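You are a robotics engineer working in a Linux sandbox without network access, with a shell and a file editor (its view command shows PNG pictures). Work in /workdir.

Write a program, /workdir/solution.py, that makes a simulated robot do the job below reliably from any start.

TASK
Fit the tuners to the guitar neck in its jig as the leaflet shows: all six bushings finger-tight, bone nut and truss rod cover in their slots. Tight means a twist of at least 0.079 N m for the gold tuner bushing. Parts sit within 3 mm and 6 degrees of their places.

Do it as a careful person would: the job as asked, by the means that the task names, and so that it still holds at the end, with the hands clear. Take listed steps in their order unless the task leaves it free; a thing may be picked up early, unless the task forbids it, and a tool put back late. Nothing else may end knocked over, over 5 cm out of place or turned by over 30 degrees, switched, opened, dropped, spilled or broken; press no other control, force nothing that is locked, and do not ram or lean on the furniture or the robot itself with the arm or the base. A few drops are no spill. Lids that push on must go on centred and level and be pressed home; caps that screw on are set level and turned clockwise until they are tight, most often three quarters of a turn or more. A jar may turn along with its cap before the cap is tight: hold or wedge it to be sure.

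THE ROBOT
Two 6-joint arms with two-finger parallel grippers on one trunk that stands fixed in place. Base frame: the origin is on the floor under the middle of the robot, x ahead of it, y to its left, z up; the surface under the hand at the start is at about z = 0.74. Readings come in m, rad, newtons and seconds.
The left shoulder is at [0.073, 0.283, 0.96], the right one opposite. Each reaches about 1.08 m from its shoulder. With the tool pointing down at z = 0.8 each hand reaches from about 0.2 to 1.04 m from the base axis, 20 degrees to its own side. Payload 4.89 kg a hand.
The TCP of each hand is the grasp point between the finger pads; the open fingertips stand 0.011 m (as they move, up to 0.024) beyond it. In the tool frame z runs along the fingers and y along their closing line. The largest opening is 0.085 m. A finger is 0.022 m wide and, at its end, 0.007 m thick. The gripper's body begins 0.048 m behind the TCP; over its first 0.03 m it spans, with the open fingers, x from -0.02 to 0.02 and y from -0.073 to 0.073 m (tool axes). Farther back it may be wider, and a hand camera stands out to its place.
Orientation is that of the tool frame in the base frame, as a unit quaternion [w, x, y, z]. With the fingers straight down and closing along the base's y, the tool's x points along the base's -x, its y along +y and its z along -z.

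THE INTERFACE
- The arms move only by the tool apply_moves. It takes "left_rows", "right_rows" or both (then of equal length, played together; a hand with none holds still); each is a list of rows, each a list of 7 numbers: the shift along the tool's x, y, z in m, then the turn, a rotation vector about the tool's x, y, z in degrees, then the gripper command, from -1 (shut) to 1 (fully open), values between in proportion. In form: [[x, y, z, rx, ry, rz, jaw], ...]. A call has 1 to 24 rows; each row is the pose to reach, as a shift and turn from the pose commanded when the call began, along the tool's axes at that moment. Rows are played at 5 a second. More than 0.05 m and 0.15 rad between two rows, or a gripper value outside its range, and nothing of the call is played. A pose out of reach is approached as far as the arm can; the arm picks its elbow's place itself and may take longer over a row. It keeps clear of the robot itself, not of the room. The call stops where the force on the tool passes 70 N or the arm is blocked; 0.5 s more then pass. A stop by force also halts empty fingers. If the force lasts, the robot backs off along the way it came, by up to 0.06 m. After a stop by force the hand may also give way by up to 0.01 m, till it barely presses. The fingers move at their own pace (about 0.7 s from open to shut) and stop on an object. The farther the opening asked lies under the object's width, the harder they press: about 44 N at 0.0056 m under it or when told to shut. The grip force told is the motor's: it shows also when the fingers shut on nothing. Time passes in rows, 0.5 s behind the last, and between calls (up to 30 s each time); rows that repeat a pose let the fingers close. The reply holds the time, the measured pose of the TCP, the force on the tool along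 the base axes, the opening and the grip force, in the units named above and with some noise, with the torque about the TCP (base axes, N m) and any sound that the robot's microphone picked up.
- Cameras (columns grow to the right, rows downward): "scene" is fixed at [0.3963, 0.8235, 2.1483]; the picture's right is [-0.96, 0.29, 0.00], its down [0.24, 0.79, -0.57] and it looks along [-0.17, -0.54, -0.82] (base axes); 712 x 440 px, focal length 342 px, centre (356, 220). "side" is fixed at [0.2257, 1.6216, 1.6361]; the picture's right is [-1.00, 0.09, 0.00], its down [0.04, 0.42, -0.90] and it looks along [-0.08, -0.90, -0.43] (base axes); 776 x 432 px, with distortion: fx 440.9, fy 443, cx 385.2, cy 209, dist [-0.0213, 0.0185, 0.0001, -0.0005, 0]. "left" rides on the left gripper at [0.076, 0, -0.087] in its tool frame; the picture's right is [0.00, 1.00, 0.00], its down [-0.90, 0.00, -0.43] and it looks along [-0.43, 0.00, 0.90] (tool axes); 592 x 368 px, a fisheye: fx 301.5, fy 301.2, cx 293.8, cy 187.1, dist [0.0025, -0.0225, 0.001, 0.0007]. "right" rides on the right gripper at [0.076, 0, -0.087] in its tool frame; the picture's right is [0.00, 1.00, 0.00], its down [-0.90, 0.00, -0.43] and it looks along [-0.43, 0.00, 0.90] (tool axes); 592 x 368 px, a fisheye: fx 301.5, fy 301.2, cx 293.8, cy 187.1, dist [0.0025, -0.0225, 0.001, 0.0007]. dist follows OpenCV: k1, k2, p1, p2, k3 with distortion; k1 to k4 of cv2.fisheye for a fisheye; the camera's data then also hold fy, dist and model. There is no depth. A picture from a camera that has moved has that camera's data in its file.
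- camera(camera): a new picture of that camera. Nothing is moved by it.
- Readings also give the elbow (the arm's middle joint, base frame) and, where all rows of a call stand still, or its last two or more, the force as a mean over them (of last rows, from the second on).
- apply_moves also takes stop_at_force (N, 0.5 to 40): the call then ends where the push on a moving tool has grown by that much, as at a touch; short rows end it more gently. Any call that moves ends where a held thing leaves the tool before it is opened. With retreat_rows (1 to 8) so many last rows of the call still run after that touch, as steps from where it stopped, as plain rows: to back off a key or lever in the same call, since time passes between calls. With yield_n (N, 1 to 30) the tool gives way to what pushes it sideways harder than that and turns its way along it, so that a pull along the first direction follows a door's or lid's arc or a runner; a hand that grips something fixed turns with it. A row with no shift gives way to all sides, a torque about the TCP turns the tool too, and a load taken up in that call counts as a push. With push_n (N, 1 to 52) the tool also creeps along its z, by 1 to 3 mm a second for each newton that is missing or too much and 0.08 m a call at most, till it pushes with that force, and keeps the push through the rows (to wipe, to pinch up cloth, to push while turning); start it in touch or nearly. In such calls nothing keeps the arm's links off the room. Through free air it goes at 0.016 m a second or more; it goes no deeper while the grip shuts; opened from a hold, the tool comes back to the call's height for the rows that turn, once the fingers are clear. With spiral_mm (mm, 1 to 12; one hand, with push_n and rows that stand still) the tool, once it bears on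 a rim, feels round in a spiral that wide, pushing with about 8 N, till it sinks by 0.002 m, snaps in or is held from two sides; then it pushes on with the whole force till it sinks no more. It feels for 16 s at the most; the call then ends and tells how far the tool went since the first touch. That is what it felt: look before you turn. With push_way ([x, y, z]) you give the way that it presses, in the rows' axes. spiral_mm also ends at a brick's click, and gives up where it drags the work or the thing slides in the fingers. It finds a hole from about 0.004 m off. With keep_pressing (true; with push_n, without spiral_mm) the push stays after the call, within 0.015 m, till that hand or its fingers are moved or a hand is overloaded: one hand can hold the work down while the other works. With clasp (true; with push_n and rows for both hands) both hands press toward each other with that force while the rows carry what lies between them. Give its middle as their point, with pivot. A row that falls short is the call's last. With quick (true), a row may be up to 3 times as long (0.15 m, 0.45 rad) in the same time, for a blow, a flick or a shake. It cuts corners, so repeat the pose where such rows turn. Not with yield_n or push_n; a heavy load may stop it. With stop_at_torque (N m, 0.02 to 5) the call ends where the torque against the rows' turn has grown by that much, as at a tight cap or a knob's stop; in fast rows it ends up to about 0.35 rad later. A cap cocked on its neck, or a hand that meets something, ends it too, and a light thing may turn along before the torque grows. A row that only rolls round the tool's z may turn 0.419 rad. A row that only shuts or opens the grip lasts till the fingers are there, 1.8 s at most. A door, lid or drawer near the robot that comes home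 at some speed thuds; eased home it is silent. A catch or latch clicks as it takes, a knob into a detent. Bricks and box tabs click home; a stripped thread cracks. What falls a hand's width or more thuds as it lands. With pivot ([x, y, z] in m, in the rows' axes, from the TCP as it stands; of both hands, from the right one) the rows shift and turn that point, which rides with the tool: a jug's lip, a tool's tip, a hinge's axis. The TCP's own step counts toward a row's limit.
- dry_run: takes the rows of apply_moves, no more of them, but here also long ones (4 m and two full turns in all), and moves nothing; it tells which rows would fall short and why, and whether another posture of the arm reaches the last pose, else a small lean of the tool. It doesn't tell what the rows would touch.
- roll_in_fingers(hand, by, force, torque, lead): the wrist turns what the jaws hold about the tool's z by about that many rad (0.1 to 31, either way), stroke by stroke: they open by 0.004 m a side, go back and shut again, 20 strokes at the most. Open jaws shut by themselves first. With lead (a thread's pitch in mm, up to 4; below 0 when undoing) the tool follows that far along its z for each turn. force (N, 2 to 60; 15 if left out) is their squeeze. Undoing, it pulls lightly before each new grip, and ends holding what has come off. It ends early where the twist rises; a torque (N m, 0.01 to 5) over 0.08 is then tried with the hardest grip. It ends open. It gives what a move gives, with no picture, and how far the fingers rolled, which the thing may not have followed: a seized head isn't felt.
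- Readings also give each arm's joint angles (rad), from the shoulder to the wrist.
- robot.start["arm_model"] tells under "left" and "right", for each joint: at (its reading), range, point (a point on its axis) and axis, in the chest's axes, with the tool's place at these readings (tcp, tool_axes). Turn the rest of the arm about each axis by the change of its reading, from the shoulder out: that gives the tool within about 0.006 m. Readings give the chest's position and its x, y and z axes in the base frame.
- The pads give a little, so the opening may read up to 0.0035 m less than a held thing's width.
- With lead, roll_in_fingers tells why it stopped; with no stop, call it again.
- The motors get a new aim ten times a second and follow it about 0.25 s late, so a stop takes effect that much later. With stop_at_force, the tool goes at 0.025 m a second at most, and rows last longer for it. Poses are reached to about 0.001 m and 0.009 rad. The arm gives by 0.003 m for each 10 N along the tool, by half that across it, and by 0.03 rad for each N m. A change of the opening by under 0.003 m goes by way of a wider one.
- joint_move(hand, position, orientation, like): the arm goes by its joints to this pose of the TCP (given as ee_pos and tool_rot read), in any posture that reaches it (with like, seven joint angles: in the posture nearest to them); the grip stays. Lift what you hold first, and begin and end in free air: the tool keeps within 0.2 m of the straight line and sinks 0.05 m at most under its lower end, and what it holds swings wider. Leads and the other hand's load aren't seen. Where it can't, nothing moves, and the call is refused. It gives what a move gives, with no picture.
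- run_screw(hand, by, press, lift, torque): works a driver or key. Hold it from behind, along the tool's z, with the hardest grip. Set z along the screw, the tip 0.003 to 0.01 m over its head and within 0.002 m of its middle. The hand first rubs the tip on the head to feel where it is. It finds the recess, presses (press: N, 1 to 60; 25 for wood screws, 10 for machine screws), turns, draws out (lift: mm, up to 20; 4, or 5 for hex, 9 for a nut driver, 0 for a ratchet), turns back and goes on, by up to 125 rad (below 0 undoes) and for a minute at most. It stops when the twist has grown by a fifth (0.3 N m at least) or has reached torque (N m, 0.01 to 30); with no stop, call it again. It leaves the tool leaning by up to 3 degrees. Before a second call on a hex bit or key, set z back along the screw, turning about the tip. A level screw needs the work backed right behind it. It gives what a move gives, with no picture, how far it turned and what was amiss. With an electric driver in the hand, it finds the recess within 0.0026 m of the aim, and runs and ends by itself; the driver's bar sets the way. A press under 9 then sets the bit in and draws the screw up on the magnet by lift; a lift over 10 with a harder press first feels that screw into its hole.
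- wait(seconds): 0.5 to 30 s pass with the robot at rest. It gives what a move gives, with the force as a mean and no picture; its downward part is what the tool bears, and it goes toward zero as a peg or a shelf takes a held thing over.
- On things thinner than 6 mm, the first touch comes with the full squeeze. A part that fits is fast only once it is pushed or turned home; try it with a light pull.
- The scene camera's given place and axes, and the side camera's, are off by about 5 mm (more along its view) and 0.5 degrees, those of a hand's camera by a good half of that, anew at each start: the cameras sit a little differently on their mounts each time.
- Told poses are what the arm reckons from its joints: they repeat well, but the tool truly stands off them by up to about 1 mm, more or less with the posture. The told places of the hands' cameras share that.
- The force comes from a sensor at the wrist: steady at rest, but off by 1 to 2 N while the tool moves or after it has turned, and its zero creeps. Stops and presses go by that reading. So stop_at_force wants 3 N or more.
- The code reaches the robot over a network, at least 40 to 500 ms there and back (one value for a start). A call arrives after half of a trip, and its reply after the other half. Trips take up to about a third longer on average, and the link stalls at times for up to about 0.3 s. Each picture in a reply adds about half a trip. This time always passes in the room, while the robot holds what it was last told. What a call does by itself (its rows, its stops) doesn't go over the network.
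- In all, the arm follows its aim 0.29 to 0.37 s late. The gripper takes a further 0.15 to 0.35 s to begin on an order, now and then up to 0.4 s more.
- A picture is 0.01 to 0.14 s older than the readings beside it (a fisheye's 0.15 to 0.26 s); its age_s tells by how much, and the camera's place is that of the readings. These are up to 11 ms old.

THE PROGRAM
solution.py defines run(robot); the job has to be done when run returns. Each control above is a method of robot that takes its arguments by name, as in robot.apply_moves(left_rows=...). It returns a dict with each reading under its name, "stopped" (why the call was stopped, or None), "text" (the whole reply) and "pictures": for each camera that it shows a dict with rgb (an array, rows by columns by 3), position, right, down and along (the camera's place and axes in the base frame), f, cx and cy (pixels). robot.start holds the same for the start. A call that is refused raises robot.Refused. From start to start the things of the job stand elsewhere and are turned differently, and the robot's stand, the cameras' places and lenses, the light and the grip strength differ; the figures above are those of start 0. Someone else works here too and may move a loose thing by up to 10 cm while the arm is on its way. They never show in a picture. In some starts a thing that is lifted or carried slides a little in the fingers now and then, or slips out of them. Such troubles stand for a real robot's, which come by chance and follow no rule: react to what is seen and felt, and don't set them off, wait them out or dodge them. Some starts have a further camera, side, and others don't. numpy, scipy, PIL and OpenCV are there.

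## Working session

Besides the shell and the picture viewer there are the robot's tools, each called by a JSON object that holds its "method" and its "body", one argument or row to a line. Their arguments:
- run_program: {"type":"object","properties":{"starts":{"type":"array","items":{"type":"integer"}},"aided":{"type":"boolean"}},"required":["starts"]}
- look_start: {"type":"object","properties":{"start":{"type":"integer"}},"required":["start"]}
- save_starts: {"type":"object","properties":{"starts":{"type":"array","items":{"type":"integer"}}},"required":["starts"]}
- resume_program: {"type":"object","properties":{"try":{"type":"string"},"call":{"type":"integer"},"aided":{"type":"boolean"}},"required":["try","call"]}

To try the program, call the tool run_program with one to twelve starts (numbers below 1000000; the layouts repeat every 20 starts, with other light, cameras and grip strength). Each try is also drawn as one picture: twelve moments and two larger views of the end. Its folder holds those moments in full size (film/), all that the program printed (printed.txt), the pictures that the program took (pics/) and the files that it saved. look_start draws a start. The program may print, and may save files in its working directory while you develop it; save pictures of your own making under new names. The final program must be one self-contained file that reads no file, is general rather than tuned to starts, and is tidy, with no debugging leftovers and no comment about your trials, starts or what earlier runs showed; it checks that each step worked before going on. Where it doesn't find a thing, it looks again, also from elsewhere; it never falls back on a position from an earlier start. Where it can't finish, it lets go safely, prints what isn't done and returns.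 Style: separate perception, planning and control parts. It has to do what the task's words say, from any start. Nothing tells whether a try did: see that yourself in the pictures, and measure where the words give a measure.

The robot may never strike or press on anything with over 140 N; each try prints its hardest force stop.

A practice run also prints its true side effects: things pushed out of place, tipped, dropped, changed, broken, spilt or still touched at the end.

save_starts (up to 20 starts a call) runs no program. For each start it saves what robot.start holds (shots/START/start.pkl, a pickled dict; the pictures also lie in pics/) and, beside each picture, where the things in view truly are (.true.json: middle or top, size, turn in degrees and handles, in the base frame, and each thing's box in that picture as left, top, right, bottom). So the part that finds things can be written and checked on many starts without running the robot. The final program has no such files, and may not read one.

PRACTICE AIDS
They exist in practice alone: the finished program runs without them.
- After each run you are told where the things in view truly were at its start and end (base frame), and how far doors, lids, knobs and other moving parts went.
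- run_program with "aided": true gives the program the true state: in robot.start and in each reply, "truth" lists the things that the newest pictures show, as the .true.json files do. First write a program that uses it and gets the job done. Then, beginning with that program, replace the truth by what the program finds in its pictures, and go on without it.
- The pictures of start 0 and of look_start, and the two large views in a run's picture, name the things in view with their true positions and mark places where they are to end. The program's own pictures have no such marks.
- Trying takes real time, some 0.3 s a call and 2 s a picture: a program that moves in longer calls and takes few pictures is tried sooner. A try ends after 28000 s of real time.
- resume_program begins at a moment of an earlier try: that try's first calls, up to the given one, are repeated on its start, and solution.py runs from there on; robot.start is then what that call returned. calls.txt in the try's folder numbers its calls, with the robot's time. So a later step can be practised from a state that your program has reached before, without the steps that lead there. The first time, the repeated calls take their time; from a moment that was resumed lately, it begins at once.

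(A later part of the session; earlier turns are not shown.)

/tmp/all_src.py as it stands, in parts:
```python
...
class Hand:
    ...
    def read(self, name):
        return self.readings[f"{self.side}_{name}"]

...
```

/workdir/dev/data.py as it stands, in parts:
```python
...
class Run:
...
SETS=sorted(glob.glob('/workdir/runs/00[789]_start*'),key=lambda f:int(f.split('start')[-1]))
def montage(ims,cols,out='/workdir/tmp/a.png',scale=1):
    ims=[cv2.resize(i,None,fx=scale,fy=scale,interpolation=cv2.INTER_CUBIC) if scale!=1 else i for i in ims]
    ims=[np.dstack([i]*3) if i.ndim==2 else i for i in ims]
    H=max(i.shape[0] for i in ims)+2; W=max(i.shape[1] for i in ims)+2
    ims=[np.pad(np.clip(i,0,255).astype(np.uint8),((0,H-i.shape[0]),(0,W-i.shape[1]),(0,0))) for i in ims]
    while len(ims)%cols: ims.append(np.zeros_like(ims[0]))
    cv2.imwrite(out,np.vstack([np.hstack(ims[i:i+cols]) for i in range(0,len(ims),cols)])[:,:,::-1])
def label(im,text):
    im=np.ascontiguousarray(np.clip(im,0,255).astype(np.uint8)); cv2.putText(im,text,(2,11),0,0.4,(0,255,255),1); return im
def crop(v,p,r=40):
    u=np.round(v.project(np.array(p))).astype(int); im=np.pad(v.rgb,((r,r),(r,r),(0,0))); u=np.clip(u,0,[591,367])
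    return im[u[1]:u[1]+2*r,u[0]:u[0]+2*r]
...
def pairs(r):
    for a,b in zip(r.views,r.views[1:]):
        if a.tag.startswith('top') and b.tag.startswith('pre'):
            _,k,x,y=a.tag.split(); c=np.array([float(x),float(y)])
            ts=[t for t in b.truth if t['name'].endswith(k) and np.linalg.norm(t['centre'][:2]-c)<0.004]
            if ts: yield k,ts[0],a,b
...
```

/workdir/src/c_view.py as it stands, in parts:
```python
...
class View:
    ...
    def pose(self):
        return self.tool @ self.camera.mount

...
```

```bash
cd /workdir; cat src/c_view.py src/d1_fit.py src/d2_bench.py
```

```text
# ======================================================================================================================
# Perception
# ======================================================================================================================

class Camera:
    """Where a hand's camera sits on its tool."""

    def __init__(self, picture, tool):
        axes = Rotation.from_matrix(np.column_stack([picture[key] for key in ("right", "down", "along")]))
        self.mount = tool.inverse() @ Pose(picture["position"], axes.as_matrix())


class View:
    """One picture of a hand's camera, with the pose of the tool when it was taken."""

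    def __init__(self, picture, tool, opening, camera):
        self.rgb, self.tool, self.opening, self.camera = picture["rgb"], tool, opening, camera
        self.focal = np.array([picture["f"], picture["fy"]])
        self.centre = np.array([picture["cx"], picture["cy"]])
        self.dist = np.array(picture["dist"])

    @property
    def pose(self):
        return self.tool @ self.camera.mount

    def bend(self, angle):
        k, square = self.dist, angle * angle
        return 1 + square * (k[0] + square * (k[1] + square * (k[2] + square * k[3])))

    def project(self, points):
        q = self.pose.local(points)
        radius = np.hypot(q[..., 0], q[..., 1]) + 1e-12
        angle = np.minimum(np.arctan2(radius, q[..., 2]), 1.5)
        return q[..., :2] * (angle * self.bend(angle) / radius)[..., None] * self.focal + self.centre

    def rays(self, pixels):
        flat = (np.asarray(pixels, float) - self.centre) / self.focal
        radius = np.linalg.norm(flat, axis=-1) + 1e-12
        angle = radius
        for _ in range(6):
            angle = radius / self.bend(angle)
        side = flat * (np.sin(angle) / radius)[..., None]
        return np.concatenate([side, np.cos(angle)[..., None]], -1) @ self.pose.R.T

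    def hit(self, pixels, height):
        """Where the rays of pixels meet a level plane."""
        rays, eye = self.rays(pixels), self.pose.p
        return eye + rays * ((height - eye[2]) / np.minimum(rays[..., 2], -1e-3))[..., None]

    def paint(self, bodies):
        """The pixels that convex bodies cover."""
        mask = np.zeros(self.rgb.shape[:2], np.uint8)
        for corners in bodies:
            cv2.fillConvexPoly(mask, cv2.convexHull(np.round(self.project(corners) * 8).astype(np.int32)), 1, shift=3)
        return mask

    def free(self):
        """1 for the pixels that show the room, 0 for the hand's own fingers and the picture's border."""
        mask = self.paint(self.tool(body * MM) for bodies in hand_bodies(self.opening)[:2] for body in bodies)
        rows, columns = np.indices(mask.shape)
        mask[np.hypot(columns - self.centre[0], rows - self.centre[1]) > 1.0 * self.focal[0]] = 1
        mask[:2], mask[-2:] = 1, 1
        return 1 - mask

    def slopes(self):
        """The picture's relative change along its columns and its rows, for each of three mixes of colours."""
        smooth = cv2.GaussianBlur(self.rgb.astype(np.float32), (0, 0), 0.8)
        level = cv2.GaussianBlur(smooth, (0, 0), 3.0) + 14
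        mixes = np.array([[0.33, 0.34, 0.33], [1.1, -1.1, 0], [0.4, 0.4, -0.8]], np.float32).T
        return [(cv2.Sobel(smooth, -1, *way, scale=1 / 8) / level) @ mixes for way in ((1, 0), (0, 1))]

    def gold(self):
        """From 0 to 1: how much each pixel looks like brass, in shade or in glare."""
        (red, blue), green = tints(self.rgb), self.rgb[..., 1].copy()
        yellow = (np.clip((-blue - 0.5) / 0.35, 0, 1) * (red < 0.75)).astype(np.float32)
        glint = cv2.morphologyEx(yellow, cv2.MORPH_CLOSE, disc(4)) * (green > 1.15 * cv2.medianBlur(green, 61))
        return np.max([yellow, glint, np.clip((green - 215.0) / 25, 0, 1)], axis=0).astype(np.float32)

    def contrast(self, pixels, normals):
        """How sharply the picture changes at pixels across the given normals, less its change along the edge."""
        columns, rows = (sample(slope, pixels) for slope in self.slopes)
        across = np.linalg.norm(columns * normals[..., :1] + rows * normals[..., 1:], axis=-1)
        along = np.linalg.norm(columns * normals[..., 1:] - rows * normals[..., :1], axis=-1)
        return np.maximum(across - along, 0)


def disc(radius):
    return (np.hypot(*np.ogrid[-radius:radius + 1, -radius:radius + 1]) <= radius + 0.3).astype(np.uint8)


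def sample(image, pixels, method=cv2.INTER_LINEAR):
    """An image's values at pixels that lie between its own."""
    grid = np.asarray(pixels, np.float32)
    values = cv2.remap(image, grid if grid.ndim == 3 else grid.reshape(-1, 1, 2), None, method)
    return values.reshape(*grid.shape[:-1], *image.shape[2:])


class Flat:
    """A view redrawn as a map of a plane: its columns run along the frame's x and its rows along its y."""

    def __init__(self, view, frame, size, pitch):
        self.frame, self.pitch = frame, pitch
        self.half = np.round(np.array(size) / pitch / 2).astype(int)
        rows, columns = np.indices(2 * self.half[::-1] + 1)
        pixels = view.project(self.point(np.dstack([columns, rows])))
        self.free = sample(view.free, pixels, cv2.INTER_NEAREST) > 0
        self.pixels, self.rgb = pixels, sample(view.rgb, pixels, cv2.INTER_CUBIC).astype(np.float32)

    def point(self, cells):
        flat = (np.asarray(cells) - self.half) * self.pitch
        return self.frame(np.concatenate([flat, np.zeros_like(flat[..., :1])], -1))

    def cell(self, points):
        return self.frame.local(points)[..., :2] / self.pitch + self.half


def tints(rgb):
    """How red and how blue colours are beside their green, as logarithms."""
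    red, green, blue = np.moveaxis(np.log(np.maximum(rgb, 0) + 4.0), -1, 0)
    return red - green, blue - green


class Relief:
    """The heights of convex bodies over the bench, on a grid of millimetres round a place."""

    def __init__(self, bodies, centre, half=0.4):
        self.corner, self.margins = np.asarray(centre)[:2] - half, {}
        self.grid = np.full((int(2 * half / MM),) * 2, TABLE, np.float32)
        for corners in sorted(bodies, key=lambda corners: corners[:, 2].max()):
            outline = cv2.convexHull(np.round((corners[:, :2] - self.corner) / MM * 8).astype(np.int32))
            cv2.fillConvexPoly(self.grid, outline, float(corners[:, 2].max()), shift=3)

    def gap(self, points, margin=0):
        """How far points stand above the bodies at the least, with these widened by a margin in mm, or narrowed."""
        if margin not in self.margins:
            self.margins[margin] = (cv2.dilate if margin > 0 else cv2.erode)(self.grid, disc(abs(margin)))
        columns, rows = np.clip((points[..., :2].reshape(-1, 2) - self.corner) / MM + 0.5, 0, len(self.grid) - 1).T
        return float((points[..., 2].ravel() - self.margins[margin][rows.astype(int), columns.astype(int)]).min())


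# ---- Fitting a shape to the edges in pictures

def trace(view, shape, pose):
    """The edge points of a shape that a view shows: their places, pixels, normals, and lengths in pixels."""
    chosen, outline = shape.visible(pose.local(view.pose.p))
    points, steps = pose(shape.points[chosen]), shape.steps[chosen] @ pose.R.T
    pixels, ahead = view.project(np.stack([points, points + steps]))
    lengths = np.linalg.norm(ahead - pixels, axis=1) * np.where(outline, 1.0, 0.7)
    normals = unit((ahead - pixels) @ [[0, 1], [-1, 0]])
    shown = sample(view.free, pixels, cv2.INTER_NEAREST) > 0
    return points[shown], pixels[shown], normals[shown], lengths[shown]


def belief(contrast):
    """From 0 to 1: how sure an edge of that contrast is."""
    return contrast ** 2 / (contrast ** 2 + 0.03 ** 2)


def agreement(view, shape, pose):
    """The mean belief in a shape's edges in a view, and their whole length in pixels."""
    _, pixels, normals, lengths = trace(view, shape, pose)
    if len(pixels) < 8:
        return 0.0, 0.0
    offsets = np.linspace(-2, 2, 17)
    contrast = view.contrast(pixels + offsets[:, None, None] * normals, normals[None])
    beliefs = belief(contrast.max(0)) * np.exp(-(offsets[contrast.argmax(0)] / 0.9) ** 2 / 2)
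    return float(np.average(beliefs, weights=lengths)), float(lengths.sum())


def evidence(views, shape, pose):
    """Grows with each edge of the shape that the views show, and falls with each that they do not."""
    score = sum((mean - 0.3) * length for mean, length in (agreement(view, shape, pose) for view in views))
    if shape is BUSHING:
        score += sum(np.sum(2 * brass(view, pose) - 1) for view in views) / 4
    return score


def brass(view, pose):
    """How golden the pixels are that a bushing at this pose would cover, its bore left out."""
    eye = pose.local(view.pose.p)
    mask = view.paint(BUSHING.bodies(pose)) & view.free
    if not 0 < eye[2] < 11 * MM:
        mask &= 1 - view.paint([pose(at_height(oval(7), 11 * (eye[2] > 0)) * MM)])
    return view.gold[mask > 0]


def refine(views, shape, pose, reaches=(3, 2, 1.5, 1.5), give=(5, 5, 5, 15, 15, 15), axes=np.eye(3), about=None):
    """Draws a pose onto the edges near it. give: its leeway along and about the given axes, in mm and degrees."""
    scale = np.concatenate([np.array(give[:3]) * MM, np.radians(give[3:])])
    about = shape.middle if about is None else about
    moved = np.zeros(6)
    for reach in reaches:
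        offsets = np.linspace(-reach, reach, 13)
        slopes, misses, weights = [], [], []
        for view in views:
            points, pixels, normals, lengths = trace(view, shape, pose)
            if len(points) < 8:
                continue
            contrast = view.contrast(pixels + offsets[:, None, None] * normals, normals[None])
            pull = (contrast * np.exp(-(offsets / reach) ** 2 / 2)[:, None]) ** 4 + 1e-16
            nudged = view.project(points + 0.1 * MM * axes.T[:, None])
            shifts = np.sum((nudged - pixels) * normals, -1).T / (0.1 * MM)
            slopes.append(np.hstack([shifts, np.cross((points - pose(about)) @ axes, shifts)]) * scale)
            misses.append(offsets @ pull / pull.sum(0))
            weights.append(lengths * belief(contrast.max(0)) / 3)
        if not slopes:
            break
        slopes, misses, weights = np.vstack(slopes), np.concatenate(misses), np.concatenate(weights)
        step, trust = np.zeros(6), weights
        for _ in range(3):
            step = np.linalg.solve(slopes.T * trust @ slopes + np.eye(6), slopes.T * trust @ misses - moved)
            trust = weights / (1 + ((misses - slopes @ step) / (0.4 * reach)) ** 2)
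        moved += step
        pose = pose.turned(spin(axes @ (step * scale)[3:]), pose(about)).shifted(axes @ (step * scale)[:3])
    return pose


def search(view, shape, turns, place, radius, keep=6):
    """Slides the shape, in each of the given turns, over the picture round a place; returns its best poses."""
    centre, eye = view.project(place), view.pose.p
    scale = view.focal[0] / np.linalg.norm(place - eye)
    stride = 2 if shape.radius * scale > 25 else 1
    span = int(radius * scale / stride) + 1
    half = span * stride + int(shape.radius * scale * 1.5) + 4
    patch = np.dstack(np.indices((2 * half + 1,) * 2)[::-1]) - half + centre
    angles = np.arange(8) * np.pi / 8
    maps = np.array([cv2.GaussianBlur(belief(view.contrast(patch, np.array([np.cos(a), np.sin(a)], np.float32))),
                                      (0, 0), 0.7 * stride) for a in angles])
    maps = np.where(sample(view.free, patch, cv2.INTER_NEAREST), maps - 0.2, 0).astype(np.float32)
    windows = np.lib.stride_tricks.sliding_window_view(maps, (2 * span * stride + 1,) * 2, axis=(1, 2))
    found = []
    for matrix in turns:
        pose = Pose(place - matrix @ shape.middle, matrix)
        _, pixels, normals, lengths = trace(view, shape, pose)
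        if len(pixels) < 8:
            continue
        picks = np.searchsorted(np.cumsum(lengths), (np.arange(70) + 0.5) / 70 * lengths.sum())
        columns, rows = np.clip(np.round(pixels[picks] - centre).astype(int) + half - span * stride,
                                0, windows.shape[1] - 1).T
        bins = np.round(np.arctan2(normals[picks, 1], normals[picks, 0]) / np.pi * 8).astype(int) % 8
        scores = windows[bins, rows, columns, ::stride, ::stride].mean(0) * lengths.sum()
        row, column = np.unravel_index(scores.argmax(), scores.shape)
        spot = view.hit(centre + (np.array([column, row]) - span) * stride, place[2])
        found.append((scores.max(), pose.shifted(spot - place)))
    best = []
    for _, pose in sorted(found, key=lambda entry: -entry[0]):
        if len(best) < keep and not any(alike(shape, pose, other, 3 * MM, 17) for other in best):
            best.append(pose)
    return best


def alike(shape, first, second, distance, degrees):
    return (np.linalg.norm(first(shape.middle) - second(shape.middle)) < distance
            and first.gap(second)[1] < degrees)


# ---- The large things on the bench

def largest_patch(views, frame, size, test):
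    """The places on a plane of the largest patch whose tints pass a test in most of the views that show it."""
    flats = [Flat(view, frame, size, 2 * MM) for view in views]
    votes = sum(flat.free * np.where(test(*tints(flat.rgb)), 1.0, -0.9) for flat in flats)
    mask = cv2.morphologyEx((votes > 0).astype(np.uint8), cv2.MORPH_OPEN, np.ones((5, 5), np.uint8))
    count, labels, stats, _ = cv2.connectedComponentsWithStats(mask)
    if count < 2:
        return np.zeros((0, 3))
    return flats[0].point(np.argwhere(labels == 1 + stats[1:, cv2.CC_STAT_AREA].argmax())[:, ::-1])


def rectangle(points):
    """The pose of the smallest level rectangle round points, with its x along the longer sides, and its measures."""
    centre, sides, yaw = cv2.minAreaRect((points[:, :2] / MM).astype(np.float32))
    return upright([*mm(*centre), points[0, 2]], yaw + 90 * (sides[0] < sides[1])), mm(max(sides), min(sides))


def ring_map(flat):
    """High where the map shows the bright ring of a tuner hole."""
    half = int(8.5 * MM / flat.pitch)
    radius = np.hypot(*np.mgrid[-half:half + 1, -half:half + 1]) * flat.pitch / MM
    bands = [np.exp(-0.5 * ((radius - middle) / 0.45) ** 2) for middle in (5.7, 7.1, 4.2)]
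    kernel = sum(share * band / band.sum() for share, band in zip((1, -0.75, -0.25), bands))
    return cv2.filter2D(np.log(flat.rgb[..., :2].sum(2) + 20), -1, kernel.astype(np.float32)) * flat.free


def find_headstock(views, around, size, turns):
    """Searches the views for the six rings, in a level area round a pose. Returns the headstock's pose or None."""
    flats = [Flat(view, around, size, 0.7 * MM) for view in views]
    rings = sum(cv2.dilate(np.clip(ring_map(flat), 0, 0.25), np.ones((4, 4), np.uint8)) for flat in flats)
    rings = (rings / np.maximum(sum(flat.free * 1.0 for flat in flats), 1)).astype(np.float32)
    best = (0.0, None)
    for degrees in turns:
        shifts = np.round(HOLES @ turn(Z, degrees).T / flats[0].pitch).astype(int)
        score = np.sort([np.roll(rings, (-y, -x), (0, 1)) for x, y, _ in shifts], axis=0)[:4].mean(0)
        if score.max() > best[0]:
            cell = np.unravel_index(score.argmax(), score.shape)[::-1]
            best = (score.max(), Pose(flats[0].point(cell), around.R @ turn(Z, degrees)))
    DBG.append(best[0])
    return best[1] if best[0] > 0.03 else None


def ring_pixels(view, neck, reach):
    """For each hole's ring that a view shows within reach of its expected place: its number and its pixel."""
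    flat = Flat(view, neck, (0.096 + 2 * reach, 0.062 + 2 * reach), 0.25 * MM)
    rings, span, found = ring_map(flat), int(reach / flat.pitch), []
    for number, (column, row) in enumerate(np.round(flat.cell(neck(HOLES))).astype(int)):
        window = rings[row - span:row + span + 1, column - span:column + span + 1]
        down, right = np.unravel_index(window.argmax(), window.shape)
        row, column = row - span + down, column - span + right
        if window.max() > 0.1 and max(abs(down - span), abs(right - span)) < span:
            near = rings[row - 1:row + 2, column - 1:column + 2]
            fine = [(line[2] - line[0]) / (2 * (2 * line[1] - line[0] - line[2]) + 1e-9) for line in (near[1], near[:, 1])]
            found.append((number, view.project(flat.point(np.add([column, row], fine)))))
    return found


def fit_headstock(views, neck, give=(9, 9, 9, 0, 0, 9), camera=None):
    """The neck's pose from its six rings; with a camera, that camera's place on its tool as well.

    give is the leeway along and about the neck's axes, in mm and degrees. Returns None if the rings do not agree.
    """
    scale = np.concatenate([mm(*give[:3]), np.radians(give[3:]), mm(3, 3, 8), np.radians([0.5, 0.5, 0.5])])
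    mount, values = camera.mount if camera else None, np.zeros(12 if camera else 6)

    def apply(values):
        change = values * scale[:len(values)]
        if camera:
            camera.mount = mount @ Pose(change[6:9], spin(change[9:]))
        return neck @ Pose(change[:3], spin(change[3:6]))

    def misses(values):
        holes = apply(values)(HOLES)
        return np.concatenate([view.project(holes[number]) - pixel for view, number, pixel in seen] + [0.3 * values])

    for reach in mm(9, 4, 2):
        seen = [(view, *ring) for view in views for ring in ring_pixels(view, apply(values), reach)]
        if len(seen) < (15 if camera else 4):
            break
        values = least_squares(misses, values, loss="soft_l1", f_scale=0.4).x
    else:
        DBG.append((len(seen),np.median(np.abs(misses(values)[:2 * len(seen)]))))
        if np.median(np.abs(misses(values)[:2 * len(seen)])) < 0.5:
            return apply(values)
    apply(0 * values)
    return None
DBG=[]
```

```bash
cd /workdir; cat src/d3_parts.py src/e_arm.py src/g_hand.py; cat dev/rec.py dev/build.sh dev/data.py
```

```text
# ---- The loose parts

class Lead:
    """A place where a loose part may lie. Once it has been looked at closely it has a shape and a pose."""

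    def __init__(self, place, strength, golden=False, shape=None, pose=None):
        self.place, self.strength, self.golden, self.shape, self.pose = place, strength, golden, shape, pose
        self.failures = 0

    def bodies(self):
        if self.shape:
            return self.shape.bodies(self.pose)
        return [prism(oval(24 if self.golden else 60, count=12), 0, 25 if self.golden else 52) * MM + [*self.place[:2], TABLE]]


def apart(first, second):
    """The level distance between places."""
    return np.linalg.norm((np.asarray(first) - second)[..., :2], axis=-1)


def blobs(image, flat, radius):
    """The round bright spots of a map, as (strength, place)."""
    width = radius / flat.pitch
    free = flat.free.astype(np.float32)
    cover = cv2.GaussianBlur(free, (0, 0), width)
    smooth = cv2.GaussianBlur(image * free, (0, 0), width) / (cover + 1e-6)
    xx, xy, yy = (cv2.Sobel(smooth, -1, dx, 2 - dx, scale=width ** 2 / 4) for dx in (2, 1, 0))
    strength = -(xx + yy) / 2 - 0.7 * np.hypot((xx - yy) / 2, xy)
    peaks = (strength == cv2.dilate(strength, disc(5))) & (cover > 0.9) & (strength > 0.06)
    return [(float(strength[row, column]), flat.point((column, row))) for row, column in np.argwhere(peaks)]


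def find_leads(view, place, size):
    """The golden and the pale spots that a view shows round a place, strongest first."""
    flat = Flat(view, Pose(place), size, 1.25 * MM)
    pale = np.log(flat.rgb[..., 1:].sum(2) + 20)
    leads = [Lead(spot, strength, True) for strength, spot in blobs(np.clip(-tints(flat.rgb)[1], 0, 2), flat, 4.5 * MM)]
    leads += [Lead(spot, strength) for radius in mm(5, 10) for strength, spot in blobs(pale, flat, radius)]
    return sorted(leads, key=lambda lead: -lead.strength)


# For each shape: the leans in which it lies still on a level surface, and others that it has when propped on something.
STEADY = {TUNER: [turn(X, 0), turn(Y, 90), turn(Y, -90), turn(X, 90)],
          BUSHING: [turn(X, 0), turn(X, 180), turn(X, 46), turn(X, 102)],
          NUT: [turn(X, 0), turn(Y, 90), turn(Y, -90), turn(Y, 180)],
          COVER: [turn(X, 0), turn(X, 180), turn(X, 35), turn(X, -35)]}
PROPPED = {TUNER: [turn(X, 20), turn(X, -20), turn(Y, 20), turn(Y, -20)],
           BUSHING: [turn(X, 92) @ turn(Z, 30)], NUT: [], COVER: []}


def resting_turns(shape):
    """The orientations in which a part may lie, coarsely spaced."""
    turns = []
    for lean in STEADY[shape] + PROPPED[shape]:
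        level = abs(lean[2, 2]) > 0.99
        step = {BUSHING: 10 if level else 15, NUT: 6}.get(shape, 10)
        span = {BUSHING: 60, COVER: 180}.get(shape, 360) if level else 360
        turns += [turn(Z, yaw) @ lean for yaw in range(0, span, step)]
    return turns


def lower(view, shape, pose, ground):
    """Slides a pose along a view's line of sight until it rests on the ground."""
    ray = unit(pose(shape.middle) - view.pose.p)
    for _ in range(2):
        pose = pose.shifted(ray * ground.gap(pose(shape.skin), -2) / -ray[2])
    return pose


def steadied(shape, pose):
    """The nearest pose in which the part would lie still on a level surface, and how far it is in degrees."""
    up = pose.R[2]
    ups = [lean[2] for lean in STEADY[shape]]
    if shape is BUSHING:
        ups = [np.array([*unit(up[:2]) * np.hypot(*other[:2]), other[2]]) for other in ups]
    nearest = max(ups, key=lambda other: other @ up)
    return pose.turned(swing(pose.R @ nearest, Z), pose(shape.middle)), angle_between(nearest, up)


def polish(views, shape, pose, ground):
    """Fits a part freely and as lying still, and returns the better fit as (score, pose)."""
    free = refine(views, shape, pose, give=(5, 5, 3, 10, 10, 15))
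    still, lean = steadied(shape, free)
    fits = [(0.9, free)]
    if lean < 25:
        still = lower(views[0], shape, still, ground)
        fits.append((1.0, refine(views, shape, still, (2, 1.5, 1.5), (3, 3, 0.1, 0.01, 0.01, 10))))

    def score(weight, pose):
        points = pose(shape.skin)
        afloat = max(ground.gap(points, 2), -ground.gap(points, -2), 1.5 * MM) - 1.5 * MM
        return weight * evidence(views, shape, pose) * max(1 - afloat / (15 * MM), 0.7)

    return max(((score(*fit), fit[1]) for fit in fits), key=lambda fit: fit[0])


def locate(views, shape, place, ground):
    """The best fit of a shape near a place, as (score, pose). The first view looks straight down."""
    starts = []
    for leans in ([m for m in resting_turns(shape) if m[2, 2] > 0.9], [m for m in resting_turns(shape) if m[2, 2] <= 0.9]):
        starts += search(views[0], shape, leans, place, 0.7 * shape.radius + 2 * MM, 30 if shape is BUSHING else 6)
    starts = [refine(views, shape, lower(views[0], shape, pose, ground), (4, 2), (4, 4, 1, 3, 3, 8)) for pose in starts]
    starts.sort(key=lambda pose: -evidence(views, shape, pose))
    return max((polish(views, shape, pose, ground) for pose in starts[:4]), key=lambda fit: fit[0], default=(0, None))


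class Arm:
    """What one arm can reach, from the model that the robot tells of it."""

    def __init__(self, start, side):
        model = start["arm_model"][side]
        chest = Pose(start["chest position"], np.array(start["chest axes"]).T)
        joints = [i for i, (low, high) in enumerate(model["range"]) if high > low]
        base, shoulder, elbow, wrist, _, hand = chest(np.array(model["point"])[joints])
        axes = np.array(model["axis"])[joints] @ chest.R.T
        across, tcp = axes[1], chest(model["tcp"])
        pivot = chest(model["point"][joints[4]])
        centre = pivot + axes[4] * np.dot(hand - pivot, axes[4])

        def in_plane(v):
            return np.linalg.norm(v - across * np.dot(v, across))

        self.base = np.array([*base[:2], shoulder[2]])
        self.offset = np.dot(centre - base, across)
        self.tool_length = np.linalg.norm(tcp - centre)
        self.wrist_length = in_plane(centre - wrist)
        self.span = in_plane(elbow - shoulder) + in_plane(wrist - elbow)
        self.roll_limit = np.degrees(model["range"][joints[5]][1])

    def posture(self, tool):
        """The share of its span that the arm uses, its last joint's angle, and the places of its wrist's housings."""
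        along = tool.R[:, 2]
        centre = tool.p - self.tool_length * along
        out = centre - self.base
        heading = np.arctan2(out[1], out[0]) - np.arcsin(np.clip(self.offset / np.hypot(*out[:2]), -1, 1))
        across = np.array([-np.sin(heading), np.cos(heading), 0.0])
        link = unit(np.cross(along, across))
        wrist = centre - self.wrist_length * link
        stretch = np.linalg.norm(wrist - self.base - self.offset * across) / self.span
        roll = np.degrees(np.arctan2(np.dot(link, tool.R[:, 1]), -np.dot(link, tool.R[:, 0])))
        return stretch, roll, np.array([centre, wrist, wrist - self.offset * across])

    def reaches(self, tool, spare_roll=8.0):
        stretch, roll, housings = self.posture(tool)
        return (0.25 < stretch < 0.985 and abs(roll) < self.roll_limit - spare_roll
                and housings[:, 2].min() > TABLE + 0.105)

    def path(self, start, goal, step, step_degrees):
        """Poses along a straight line; the tool rolls the way round that its last joint allows."""
        lean = spin_of(swing(Z, start.R.T @ goal.R[:, 2]))
        rest = spin(lean).T @ start.R.T @ goal.R
        roll = np.degrees(np.arctan2(rest[1, 0], rest[0, 0]))
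        roll += 360 * np.round((self.posture(goal)[1] - self.posture(start)[1] - roll) / 360)
        count = max(np.linalg.norm(goal.p - start.p) / step,
                    np.hypot(roll, np.degrees(np.linalg.norm(lean))) / step_degrees * 1.1)
        count = max(1, int(np.ceil(count)))
        return [Pose(start.p + (goal.p - start.p) * t, start.R @ spin(lean * t) @ turn(Z, roll * t))
                for t in np.arange(1, count + 1) / count]


class Hand:
    """Moves one arm and its gripper, and takes pictures with its camera."""

    def __init__(self, robot, side, readings):
        self.robot, self.side, self.readings = robot, side, readings
        self.arm = Arm(robot.start, side)
        self.camera = Camera(robot.start["pictures"][side], self.pose)
        self.width = WIDEST if self.read("finger_force") < 5 else 0.0

    def read(self, name):
        return self.readings[f"{self.side}_{name}"]

    @property
    def pose(self):
        w, x, y, z = self.read("tool_rot")
        return Pose(self.read("ee_pos"), Rotation.from_quat([x, y, z, w]).as_matrix())

    def call(self, control, **arguments):
        reply = getattr(self.robot, control)(**arguments)
        self.readings.update(reply)
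        return reply

    def play(self, poses, **options):
        """Plays poses as rows, in as many calls as they need. Returns why it was stopped, or None."""
        poses = list(poses)
        while poses:
            back, rows = self.pose.inverse(), []
            while poses and len(rows) < 24:
                step = back @ poses[0]
                twist = np.degrees(spin_of(step.R))
                if rows and np.linalg.norm(twist) > 170:
                    break
                rows.append([*step.p.tolist(), *twist.tolist(), float(2 * self.width / WIDEST - 1)])
                poses.pop(0)
            stopped = self.call("apply_moves", **{f"{self.side}_rows": rows}, **options)["stopped"]
            if stopped:
                return stopped
        return None

    def go(self, *goals, step=0.04, step_degrees=7.5, rest=1):
        """Moves in straight lines through the goals."""
        poses, start = [], self.pose
        for goal in goals:
            poses += self.arm.path(start, goal, step, step_degrees) + [goal] * (goal is not goals[-1])
            start = goal
        return self.play(poses + [start] * rest, quick=bool(step > 0.045 or step_degrees > 8))

    def travel(self, goal, height, rest=2):
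        """Goes up to a height that is free, across, and down to the goal."""
        here = self.pose
        top = max(height, min(here.p[2], goal.p[2]))
        stops = [pose.shifted(Z * (top - pose.p[2])) for pose in (here, goal) if pose.p[2] < top - 0.005]
        return self.go(*stops, goal, step=0.06, step_degrees=16, rest=rest)

    def look(self):
        picture = self.robot.camera(camera=self.side)["pictures"][self.side]
        return View(picture, self.pose, self.read("opening"), self.camera)

    def settle(self, goal):
        """Takes out what a move has left over."""
        for _ in range(3):
            distance, degrees = self.pose.gap(goal)
            if distance < 0.2 * MM and degrees < 0.15:
                break
            self.go(goal)

    def feel(self, way, force=4.0, step=1.5 * MM):
        """Moves along a vector until the hand meets something. Tells whether it did."""
        count = int(np.ceil(np.linalg.norm(way) / step))
        poses = [self.pose.shifted(way * (k + 1) / count) for k in range(count)]
        return self.play(poses + poses[-1:], stop_at_force=force) is not None

    def grip(self, width):
        """Asks for an opening and returns the one that the fingers come to."""
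        self.width = float(np.clip(width, 0, WIDEST))
        self.play([self.pose] * 2)
        return self.read("opening")

import pickle, time as _time
class Rec:
    """development only: records what each picture was taken with"""
    def __init__(s,robot):
        s._r=robot; s.start=dict(robot.start); s.start['pictures']=dict(s.start.get('pictures',{}))
        for h in('left','right'):
            if h not in s.start['pictures']: s.start['pictures'][h]=robot.camera(camera=h)['pictures'][h]
        pass; s.Refused=robot.Refused; s.last=dict(robot.start); s.log=[]; s.tag=''; s.truth=robot.start.get('truth'); s.n=0
    def __getattr__(s,name):
        f=getattr(s._r,name)
        def g(**kw):
            r=f(**kw); s.n+=1
            if name=='camera':
                d={k:v for k,v in s.last.items() if k not in('pictures','arm_model','text','truth')}
                d.update(side=kw['camera'],tag=s.tag,truth=r.get('truth'),call=s.n,pic={k:v for k,v in r['pictures'][kw['camera']].items() if k!='rgb'})
                s.truth=r.get('truth'); s.log.append(d); pickle.dump(s.log,open('log.pkl','wb'))
            elif name!='dry_run':
                s.last=r
                if 'out of reach' in r['text'] or 'short' in r['text']: print('REACH',s.n,[l for l in r['text'].split('\n') if 'reach' in l or 'short' in l])
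            return r
        return g
#!/bin/bash
cd /workdir; cat src/*.py dev/rec.py "$@" > solution.py; python -c "import ast;ast.parse(open('solution.py').read())"
import pickle,glob,sys,os,re,time
sys.path.insert(0,'/workdir')
def load_src():
    g={}
    src=''.join(open(f).read() for f in sorted(glob.glob('/workdir/src/*.py')))
    open('/tmp/all_src.py','w').write(src)
    exec(compile(src,'/tmp/all_src.py','exec'),g); return g
globals().update(load_src())
np.set_printoptions(precision=3,suppress=True,linewidth=220)
def rpose(d,h):
    q=d[h+'_tool_rot']; return Pose(d[h+'_ee_pos'],Rotation.from_quat([*q[1:],q[0]]).as_matrix())
class Run:
    def __init__(s,folder):
        s.folder=folder; s.log=pickle.load(open(folder+'/log.pkl','rb')); s.start=int(folder.split('start')[-1])
        files=sorted([f for f in glob.glob(folder+'/pics/*.png') if not os.path.basename(f).startswith('000_')],key=lambda f:int(os.path.basename(f).split('_')[0]))
        files=files[-len(s.log):] if len(files)>len(s.log) else files
        s.cams={}; s.views=[]
        for d,f in zip(s.log,files):
            h=d['side']; pic=dict(d['pic'],rgb=cv2.imread(f)[:,:,::-1].copy()); t=rpose(d,h)
            if h not in s.cams: s.cams[h]=Camera(pic,t)
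            v=View(pic,t,d[h+'_opening'],s.cams[h]); v.tag=d['tag']; v.side=h; v.truth=d['truth']; v.file=f; v.d=d; s.views.append(v)
        c=folder+'/cal.pkl'
        if os.path.exists(c):
            for h,(p,R) in pickle.load(open(c,'rb')).items():
                if h in s.cams: s.cams[h].mount=Pose(p,R)
    def get(s,tag,side=None): return [v for v in s.views if v.tag.startswith(tag) and side in(None,v.side)]
    def things(s,views=None):
        T={}
        for v in views or s.get('survey')+s.get('block')+s.get('calib'):
            for t in v.truth or []: T[(t['name'],tuple(t['centre']))]=t
        return list(T.values())
    def thing(s,key):
        r=[t for t in s.things(s.views) if key in t['name']]; return r[0] if r else None
SETS=sorted(glob.glob('/workdir/runs/00[789]_start*'),key=lambda f:int(f.split('start')[-1]))
def montage(ims,cols,out='/workdir/tmp/a.png',scale=1):
    ims=[cv2.resize(i,None,fx=scale,fy=scale,interpolation=cv2.INTER_CUBIC) if scale!=1 else i for i in ims]
    ims=[np.dstack([i]*3) if i.ndim==2 else i for i in ims]
    H=max(i.shape[0] for i in ims)+2; W=max(i.shape[1] for i in ims)+2
    ims=[np.pad(np.clip(i,0,255).astype(np.uint8),((0,H-i.shape[0]),(0,W-i.shape[1]),(0,0))) for i in ims]
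    while len(ims)%cols: ims.append(np.zeros_like(ims[0]))
    cv2.imwrite(out,np.vstack([np.hstack(ims[i:i+cols]) for i in range(0,len(ims),cols)])[:,:,::-1])
def label(im,text):
    im=np.ascontiguousarray(np.clip(im,0,255).astype(np.uint8)); cv2.putText(im,text,(2,11),0,0.4,(0,255,255),1); return im
def crop(v,p,r=40):
    u=np.round(v.project(np.array(p))).astype(int); im=np.pad(v.rgb,((r,r),(r,r),(0,0))); u=np.clip(u,0,[591,367])
    return im[u[1]:u[1]+2*r,u[0]:u[0]+2*r]
def overlay(v,shape,pose,r=None,scale=3,text='',extra=()):
    c=v.project(pose(shape.middle)); r=r or int(shape.radius*v.focal[0]/np.linalg.norm(pose.p-v.pose.p)*1.25)+3
    u=np.clip(np.round(c).astype(int),0,[591,367]); im=np.pad(v.rgb,((r,r),(r,r),(0,0)))[u[1]:u[1]+2*r,u[0]:u[0]+2*r]
    im=cv2.resize(im,None,fx=scale,fy=scale,interpolation=cv2.INTER_CUBIC); im=np.ascontiguousarray((255*(im/255.)**0.8).astype(np.uint8))
    for (sh,po),col in zip([(shape,pose),*extra],[(0,255,255),(255,0,255),(0,255,0)]*9):
        _,px,_,_=trace(v,sh,po)
        for q in (px-u+r+0.5)*scale-0.5:
            x,y=np.round(q).astype(int)
            if 0<=x<im.shape[1] and 0<=y<im.shape[0]: im[y,x]=col
    return label(im,text)
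SH={'tuner':TUNER,'bushing':BUSHING,'nut':NUT,'cover':COVER}
def pairs(r):
    for a,b in zip(r.views,r.views[1:]):
        if a.tag.startswith('top') and b.tag.startswith('pre'):
            _,k,x,y=a.tag.split(); c=np.array([float(x),float(y)])
            ts=[t for t in b.truth if t['name'].endswith(k) and np.linalg.norm(t['centre'][:2]-c)<0.004]
            if ts: yield k,ts[0],a,b
def yawerr(k,pose,t):
    if k=='tuner': return (pose.yaw-t['yaw']+180)%360-180
    p=60 if k=='bushing' else 180
    return (pose.yaw-t['yaw']+p/2)%p-p/2
```

```bash
cd /workdir; cat dev/x_common.py dev/x7.py dev/d1.py; cat /tmp/t2.py /tmp/l.py; ls runs | head -80
```

```text
np.set_printoptions(precision=4,suppress=True,linewidth=200)
def tool_for(hand,target,dist,R,off=25.5):
    d=R@np.array([-np.sin(np.radians(off)),0,np.cos(np.radians(off))])
    return Pose(np.array(target)-d*dist-R@hand.camera.mount.p,R)
class Ex:
    def __init__(s,robot):
        s.robot=Rec(robot); s.rd=dict(robot.start); s.L,s.R=Hand(s.robot,'left',s.rd),Hand(s.robot,'right',s.rd)
        s.park={'left':Pose([0.42,0.55,1.0],DOWN),'right':Pose([0.42,-0.55,1.0],DOWN)}
    def shot(s,h,tag):
        s.robot.tag=tag; return h.look()
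    def tr(s,key): return [t for t in s.robot.truth if (t['name']==key if key=='tuner' else key in t['name'])]
    def show(s,key):
        for t in s.tr(key): print('   T',t['name'][-10:],t['centre'],t['yaw'],t['tilt'],t['foot_top_z'])
    def st(s,h,tag=''):
        print(tag,'call',s.robot.n,'t',s.rd['time'],'p',h.pose.p,'F',h.read('wrist_force'),'T',h.read('torque'),'o',h.read('opening'),'ff',h.read('finger_force'),(s.rd['stopped'] or '')[:60])
    def extra(s):
        for l in s.rd['text'].split('\n'):
            if not any(l.startswith(a) for a in ('time','left_','right_','chest','left joints','right joints','left:','right:')): print('   >>',l)
def run(robot):
    import time
    e=Ex(robot); L,R=e.L,e.R; nR,bR,nL,bL=load(e); n=upright([0.6502,-0.0057,0.796],90.06)
    t0=time.time()
    L.width=0.021; L.go(L.pose.shifted(Z*0.05),step=0.02)
    def snd(): return [l for l in e.rd['text'].split('\n') if any(w in l for w in('sound','click','heard','thud'))]
    def press(p,tag):
        L.grip(0); g=Pose(p+Z*0.03,L.pose.R); L.go(g,step=0.02); L.feel(-Z*0.012,4,1*MM); e.st(L,'touch')
        for F in (8,15,25):
            L.play([L.pose]*6,push_n=F); e.st(L,'push%d'%F); print(snd())
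        L.go(L.pose.shifted(Z*0.05),step=0.02,rest=2); e.shot(L,tag); e.show(tag)
    P=upright([0.466,0.223,0.754],-1); G=Pose(mm(0,0,4)+Z*fingertip(0.043),DOWN)
    L.width=0.056; L.travel((P@G).shifted(Z*0.05),0.87); e.shot(L,'pre'); L.go(P@G,step=0.02); L.settle(P@G); L.grip(0); e.st(L,'grip')
    L.go(L.pose.shifted(Z*0.06),step=0.025); e.shot(L,'held'); e.show('nut')
    goal=n@upright(mm(-101,0,4),180)@G
    L.travel(goal.shifted(Z*0.04),0.87); L.go(goal.shifted(Z*0.012),step=0.02); L.settle(goal.shifted(Z*0.012)); e.shot(L,'over'); e.show('nut'); print('goal',goal.p)
    L.feel(-Z*0.016,4,1*MM); e.st(L,'in'); print(snd()); e.shot(L,'in'); e.show('nut')
    L.grip(0.054); L.go(L.pose.shifted(Z*0.03),step=0.02,rest=2); e.shot(L,'nut'); e.show('nut')
    press(n(mm(-101,0,13)),'nut')
    P=upright([0.468,0.118,0.75],-142+180); G=Pose(mm(0,0,5)+Z*fingertip(0.024),DOWN)
    L.width=0.036; L.travel((P@G).shifted(Z*0.05),0.87); e.shot(L,'pre'); L.go(P@G,step=0.02); L.settle(P@G); L.grip(0); e.st(L,'grip')
    L.go(L.pose.shifted(Z*0.06),step=0.025); e.shot(L,'held'); e.show('cover')
    goal=n@upright(mm(-69,0,-6),0)@G
    L.travel(goal.shifted(Z*0.04),0.87); L.go(goal.shifted(Z*0.012),step=0.02); L.settle(goal.shifted(Z*0.012)); e.shot(L,'over'); e.show('cover'); print('goal',goal.p)
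    L.feel(-Z*0.016,4,1*MM); e.st(L,'in'); print(snd()); e.shot(L,'in'); e.show('cover')
    L.grip(0.034); L.go(L.pose.shifted(Z*0.03),step=0.02,rest=2); e.shot(L,'cover'); e.show('cover')
    press(n(mm(-69,0,4)),'cover')
    print('real',time.time()-t0)

TABLE=0.74; WIDEST=0.085
def tool_for(hand,target,dist,R,off=25.5):
    d=R@np.array([-np.sin(np.radians(off)),0,np.cos(np.radians(off))])
    return Pose(np.array(target)-d*dist-R@hand.camera.mount.p,R)
def run(robot):
    robot=Rec(robot); rd=dict(robot.start); L,Rr=Hand(robot,'left',rd),Hand(robot,'right',rd)
    T={}
    def note():
        for t in robot.truth or []: T[(t['name'],tuple(np.round(t['centre'],2)))]=t
    def shot(h,tag):
        robot.tag=tag; h.look(); note()
    note()
    park={'left':Pose([0.42,0.55,1.0],DOWN),'right':Pose([0.42,-0.55,1.0],DOWN)}
    def calib(h):
        n=[t for t in T.values() if 'maple' in t['name']][0]; a=np.radians(n['yaw']+180)
        c=np.array([*(np.array(n['centre'][:2])+0.25*np.array([np.cos(a),np.sin(a)])),0.778])
        for R,off,dist in ((turn(Z,-90)@DOWN,15,0.16),(turn(X,22)@DOWN,20,0.17),(turn(Y,28)@DOWN,25,0.17),(turn(Y,-15)@DOWN,20,0.17),(turn(Z,90)@DOWN,15,0.16)):
            g=tool_for(h,c,dist,R,off)
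            if not h.arm.reaches(g): print('no reach calib',h.side,h.arm.posture(g)[:2]); continue
            h.travel(g,0.84); shot(h,'calib')
    def blockviews(h):
        j=[t for t in T.values() if 'jig' in t['name']]
        nut=[t for t in T.values() if 'nut' in t['name']][0]
        c=np.array(j[0]['centre'])+[0,0.256,0.005] if j else np.array([nut['centre'][0]+0.186,nut['centre'][1]-0.229,0.773])
        for R,off,dist in ((DOWN,10,0.16),(turn(Z,-90 if h.side=='left' else 90)@DOWN,10,0.16)):
            g=tool_for(h,c,dist,R,off)
            if not h.arm.reaches(g): print('no reach block',h.side,h.arm.posture(g)[:2]); continue
            h.travel(g,0.84); shot(h,'block')
    L.travel(park['left'],0.95)
    nut=[t for t in T.values() if 'nut' in t['name']][0]; tx,ty=nut['centre'][0]+0.136,nut['centre'][1]-0.036
    for x in (tx-0.15,tx-0.01,tx+0.13):
        g=Pose([x,ty-0.25,0.98],DOWN)
        while not Rr.arm.reaches(g): g=g.shifted(mm(-10,-5,0))
        Rr.travel(g,0.95); shot(Rr,'survey')
    blockviews(Rr); calib(Rr); Rr.travel(park['right'],0.95)
    for x in (tx-0.15,tx-0.01,tx+0.13):
        g=Pose([x,ty+0.06,0.98],DOWN)
        while not L.arm.reaches(g): g=g.shifted(mm(-10,5,0))
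        L.travel(g,0.95); shot(L,'survey')
    blockviews(L); calib(L)
    parts=[t for t in T.values() if t['name']=='tuner' or any(k in t['name'] for k in('bushing','nut','cover'))]
    print(len(parts))
    while parts:
        t=min(parts,key=lambda t:np.linalg.norm(np.array(t['centre'])-L.pose.p)); parts.remove(t); c=np.array(t['centre'])
        h=L
        def first(cands):
            for g in cands:
                if h.arm.reaches(g): return g
        def top(yaw,tilt=0):
            R=turn(Y,-tilt)@turn(Z,yaw)@DOWN; return tool_for(h,c,0.92-c[2],R,8)
        g=first([top(y,tl) for tl in(0,15) for y in (0,-45,45,-90,90)])
        if g is None: print('no reach',t); continue
        h.travel(g,0.84); shot(h,'top %s %.3f %.3f'%(t['name'].split()[-1],*c[:2]))
        if t['name']=='tuner' and t['tilt']<45: ys=[t['yaw']-90,t['yaw']+90]
        elif 'bushing' in t['name']: ys=[t['yaw']+60*k for k in range(6)]
        else: ys=[t['yaw'],t['yaw']+180]
        ys=sorted([(y+180)%360-180 for y in ys],key=abs)
        def pre(yaw,tilt):
            R=turn(Y,-tilt)@turn(Z,yaw)@DOWN; return Pose(c-R[:,2]*0.08,R)
        g=first([pre(y,tl) for tl in(0,15) for y in ys])
        if g is None: print('no reach pre',t); continue
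        h.width=0.04; h.travel(g,0.82); shot(h,'pre %s %.3f %.3f'%(t['name'].split()[-1],*c[:2])); h.width=0.085
    print('time',rd['time'])
exec(open('/workdir/dev/data.py').read())
kind=sys.argv[1]; rng=np.random.default_rng(0); ims=[]; rows=[]; t0=time.time()
def truth_ground(r,c):
    t=r.thing('red tuner'); b=r.thing('neck board'); j=r.thing('jig')
    B=TRAY.bodies(upright([*t['centre'][:2],0.75],t['yaw']+90))+BOARD.bodies(upright([*b['centre'][:2],0.778],b['yaw']+180)@Pose(mm(256,0,0)))
    return Relief(B,c,0.15)
for f in SETS[int(sys.argv[2])::int(sys.argv[3])]:
    r=Run(f)
    for k,t,a,b in pairs(r):
        if k!=kind: continue
        sh=SH[k]; place=np.array(t['centre'])+rng.normal(0,0.002,3)
        sc,p=locate([a,b],sh,place,truth_ground(r,place))
        e=(p(sh.middle)-t['centre'])*1000; ye=yawerr('tuner' if k=='nut' else k,p,t); ag=[agreement(v,sh,p)[0] for v in(a,b)]
        bad=np.linalg.norm(e)>2.5 or abs(p.tilt-t['tilt'])>5 or (t['tilt']<30 and abs(ye)>(10 if k=='bushing' else 5))
        rows.append([*e,ye if t['tilt']<30 else 0,p.tilt-t['tilt'],*ag,sc,bad])
        if bad or t['tilt']>3:
            txt=f"{r.start} t{t['tilt']} {p.tilt:.0f} y{ye:.0f}"; print('BAD'*int(bad),txt,e,np.round(ag,2),np.round(sc))
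            ims+=[overlay(v,sh,p,scale=4 if k=='bushing' else 1.5,r=24 if k=='bushing' else 64,text=txt) for v in(a,b)]
rows=np.array(rows); g=rows[rows[:,-1]==0]; print(len(rows),'bad',rows[:,-1].sum(),'time',(time.time()-t0)/len(rows)); print(g.mean(0),g.std(0),g.min(0),g.max(0),sep='\n')
if ims: montage(ims[:48],8,out=f'/workdir/tmp/{kind}.png')
exec(open('/workdir/dev/data.py').read())
for s in sys.argv[1:]:
    r=Run([f for f in SETS if f.endswith('start'+s)][0]); print('==',s)
    for t in sorted(r.things(),key=lambda t:t['name']): print('  ',t['name'][-14:].ljust(14),t['centre'],t['size'],t['yaw'],t['tilt'],t['foot_top_z'],{k:v for k,v in t.items() if k not in('name','centre','size','yaw','tilt','foot_top_z','box')})
002_start1
003_start0
004_start0
005_start0
005_start2
005_start7
006_start0
007_start20
008_start21
008_start22
008_start23
008_start24
008_start25
008_start26
008_start27
008_start28
008_start29
008_start30
008_start31
008_start32
009_start33
009_start34
009_start35
009_start36
009_start37
009_start38
009_start39
010_start18
011_start38
012_start38
013_start38
014_start38
015_start38
016_start38
017_start38
018_start38
019_start38
```

View /workdir/start0/pics/000_scene.png

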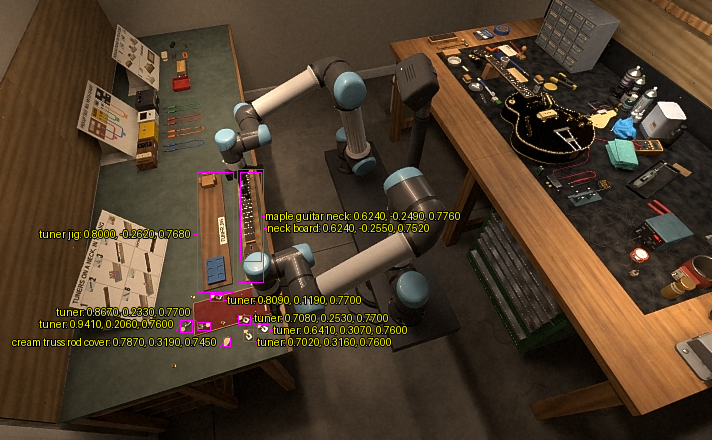

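```bash
cd /workdir; cat > /tmp/n1.py <<'E'
exec(open('/workdir/dev/data.py').read())
ims=[]
for f in ['runs/019_start38','runs/018_start38']:
    r=Run(f)
    for v in r.views:
        ts=[t for t in v.truth or [] if 'nut' in t['name']]
        print(f,v.tag,[ (t['centre'],t['yaw'],t['tilt']) for t in ts])
        if ts and np.linalg.norm(v.pose.p-ts[0]['centre'])<0.2:
            im=crop(v,ts[0]['centre'],70); ims.append(label(cv2.resize(im,None,fx=2.5,fy=2.5,interpolation=cv2.INTER_CUBIC),v.tag))
for f in SETS[:4]:
    r=Run(f)
    for k,t,a,b in pairs(r):
        if k=='nut':
            for v in (a,b):
                im=crop(v,t['centre'],50); ims.append(label(cv2.resize(im,None,fx=3.5,fy=3.5,interpolation=cv2.INTER_CUBIC),v.tag+' %d %d'%(v.tool.yaw if 0 else np.degrees(np.arctan2(v.tool.R[1,0],v.tool.R[0,0])),t['yaw'])))
montage(ims[:20],5)
E
python /tmp/n1.py
```

```text
runs/019_start38 pre [([0.466, 0.223, 0.758], -1.0, 0)]
runs/019_start38 held [([0.467, 0.223, 0.818], -1.0, 0)]
runs/019_start38 over [([0.65, -0.108, 0.817], -90.0, 0)]
runs/019_start38 in [([0.649, -0.108, 0.812], -90.0, 0)]
runs/019_start38 nut [([0.65, -0.105, 0.805], -90.0, 37)]
runs/019_start38 nut [([0.65, -0.105, 0.805], -90.0, 40)]
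runs/019_start38 pre [([0.65, -0.105, 0.805], -90.0, 40)]
runs/019_start38 held [([0.65, -0.105, 0.805], -90.0, 40)]
runs/019_start38 over [([0.65, -0.105, 0.805], -90.0, 40)]
runs/019_start38 in [([0.65, -0.105, 0.805], -90.0, 40)]
runs/019_start38 cover [([0.65, -0.105, 0.805], -90.0, 40)]
runs/019_start38 cover [([0.65, -0.105, 0.805], -90.0, 40)]
runs/018_start38 roll [([0.466, 0.223, 0.758], -1.0, 0)]
runs/018_start38 roll [([0.466, 0.223, 0.758], -1.0, 0)]
runs/018_start38 roll [([0.466, 0.223, 0.758], -1.0, 0)]
runs/018_start38 roll [([0.466, 0.223, 0.758], -1.0, 0)]
runs/018_start38 roll [([0.466, 0.223, 0.758], -1.0, 0)]
runs/018_start38 roll [([0.466, 0.223, 0.758], -1.0, 0)]
runs/018_start38 roll [([0.466, 0.223, 0.758], -1.0, 0)]
runs/018_start38 roll [([0.466, 0.223, 0.758], -1.0, 0)]
runs/018_start38 roll [([0.466, 0.223, 0.758], -1.0, 0)]
runs/018_start38 roll [([0.466, 0.223, 0.758], -1.0, 0)]
runs/018_start38 roll [([0.466, 0.223, 0.758], -1.0, 0)]
runs/018_start38 roll [([0.466, 0.223, 0.758], -1.0, 0)]
```

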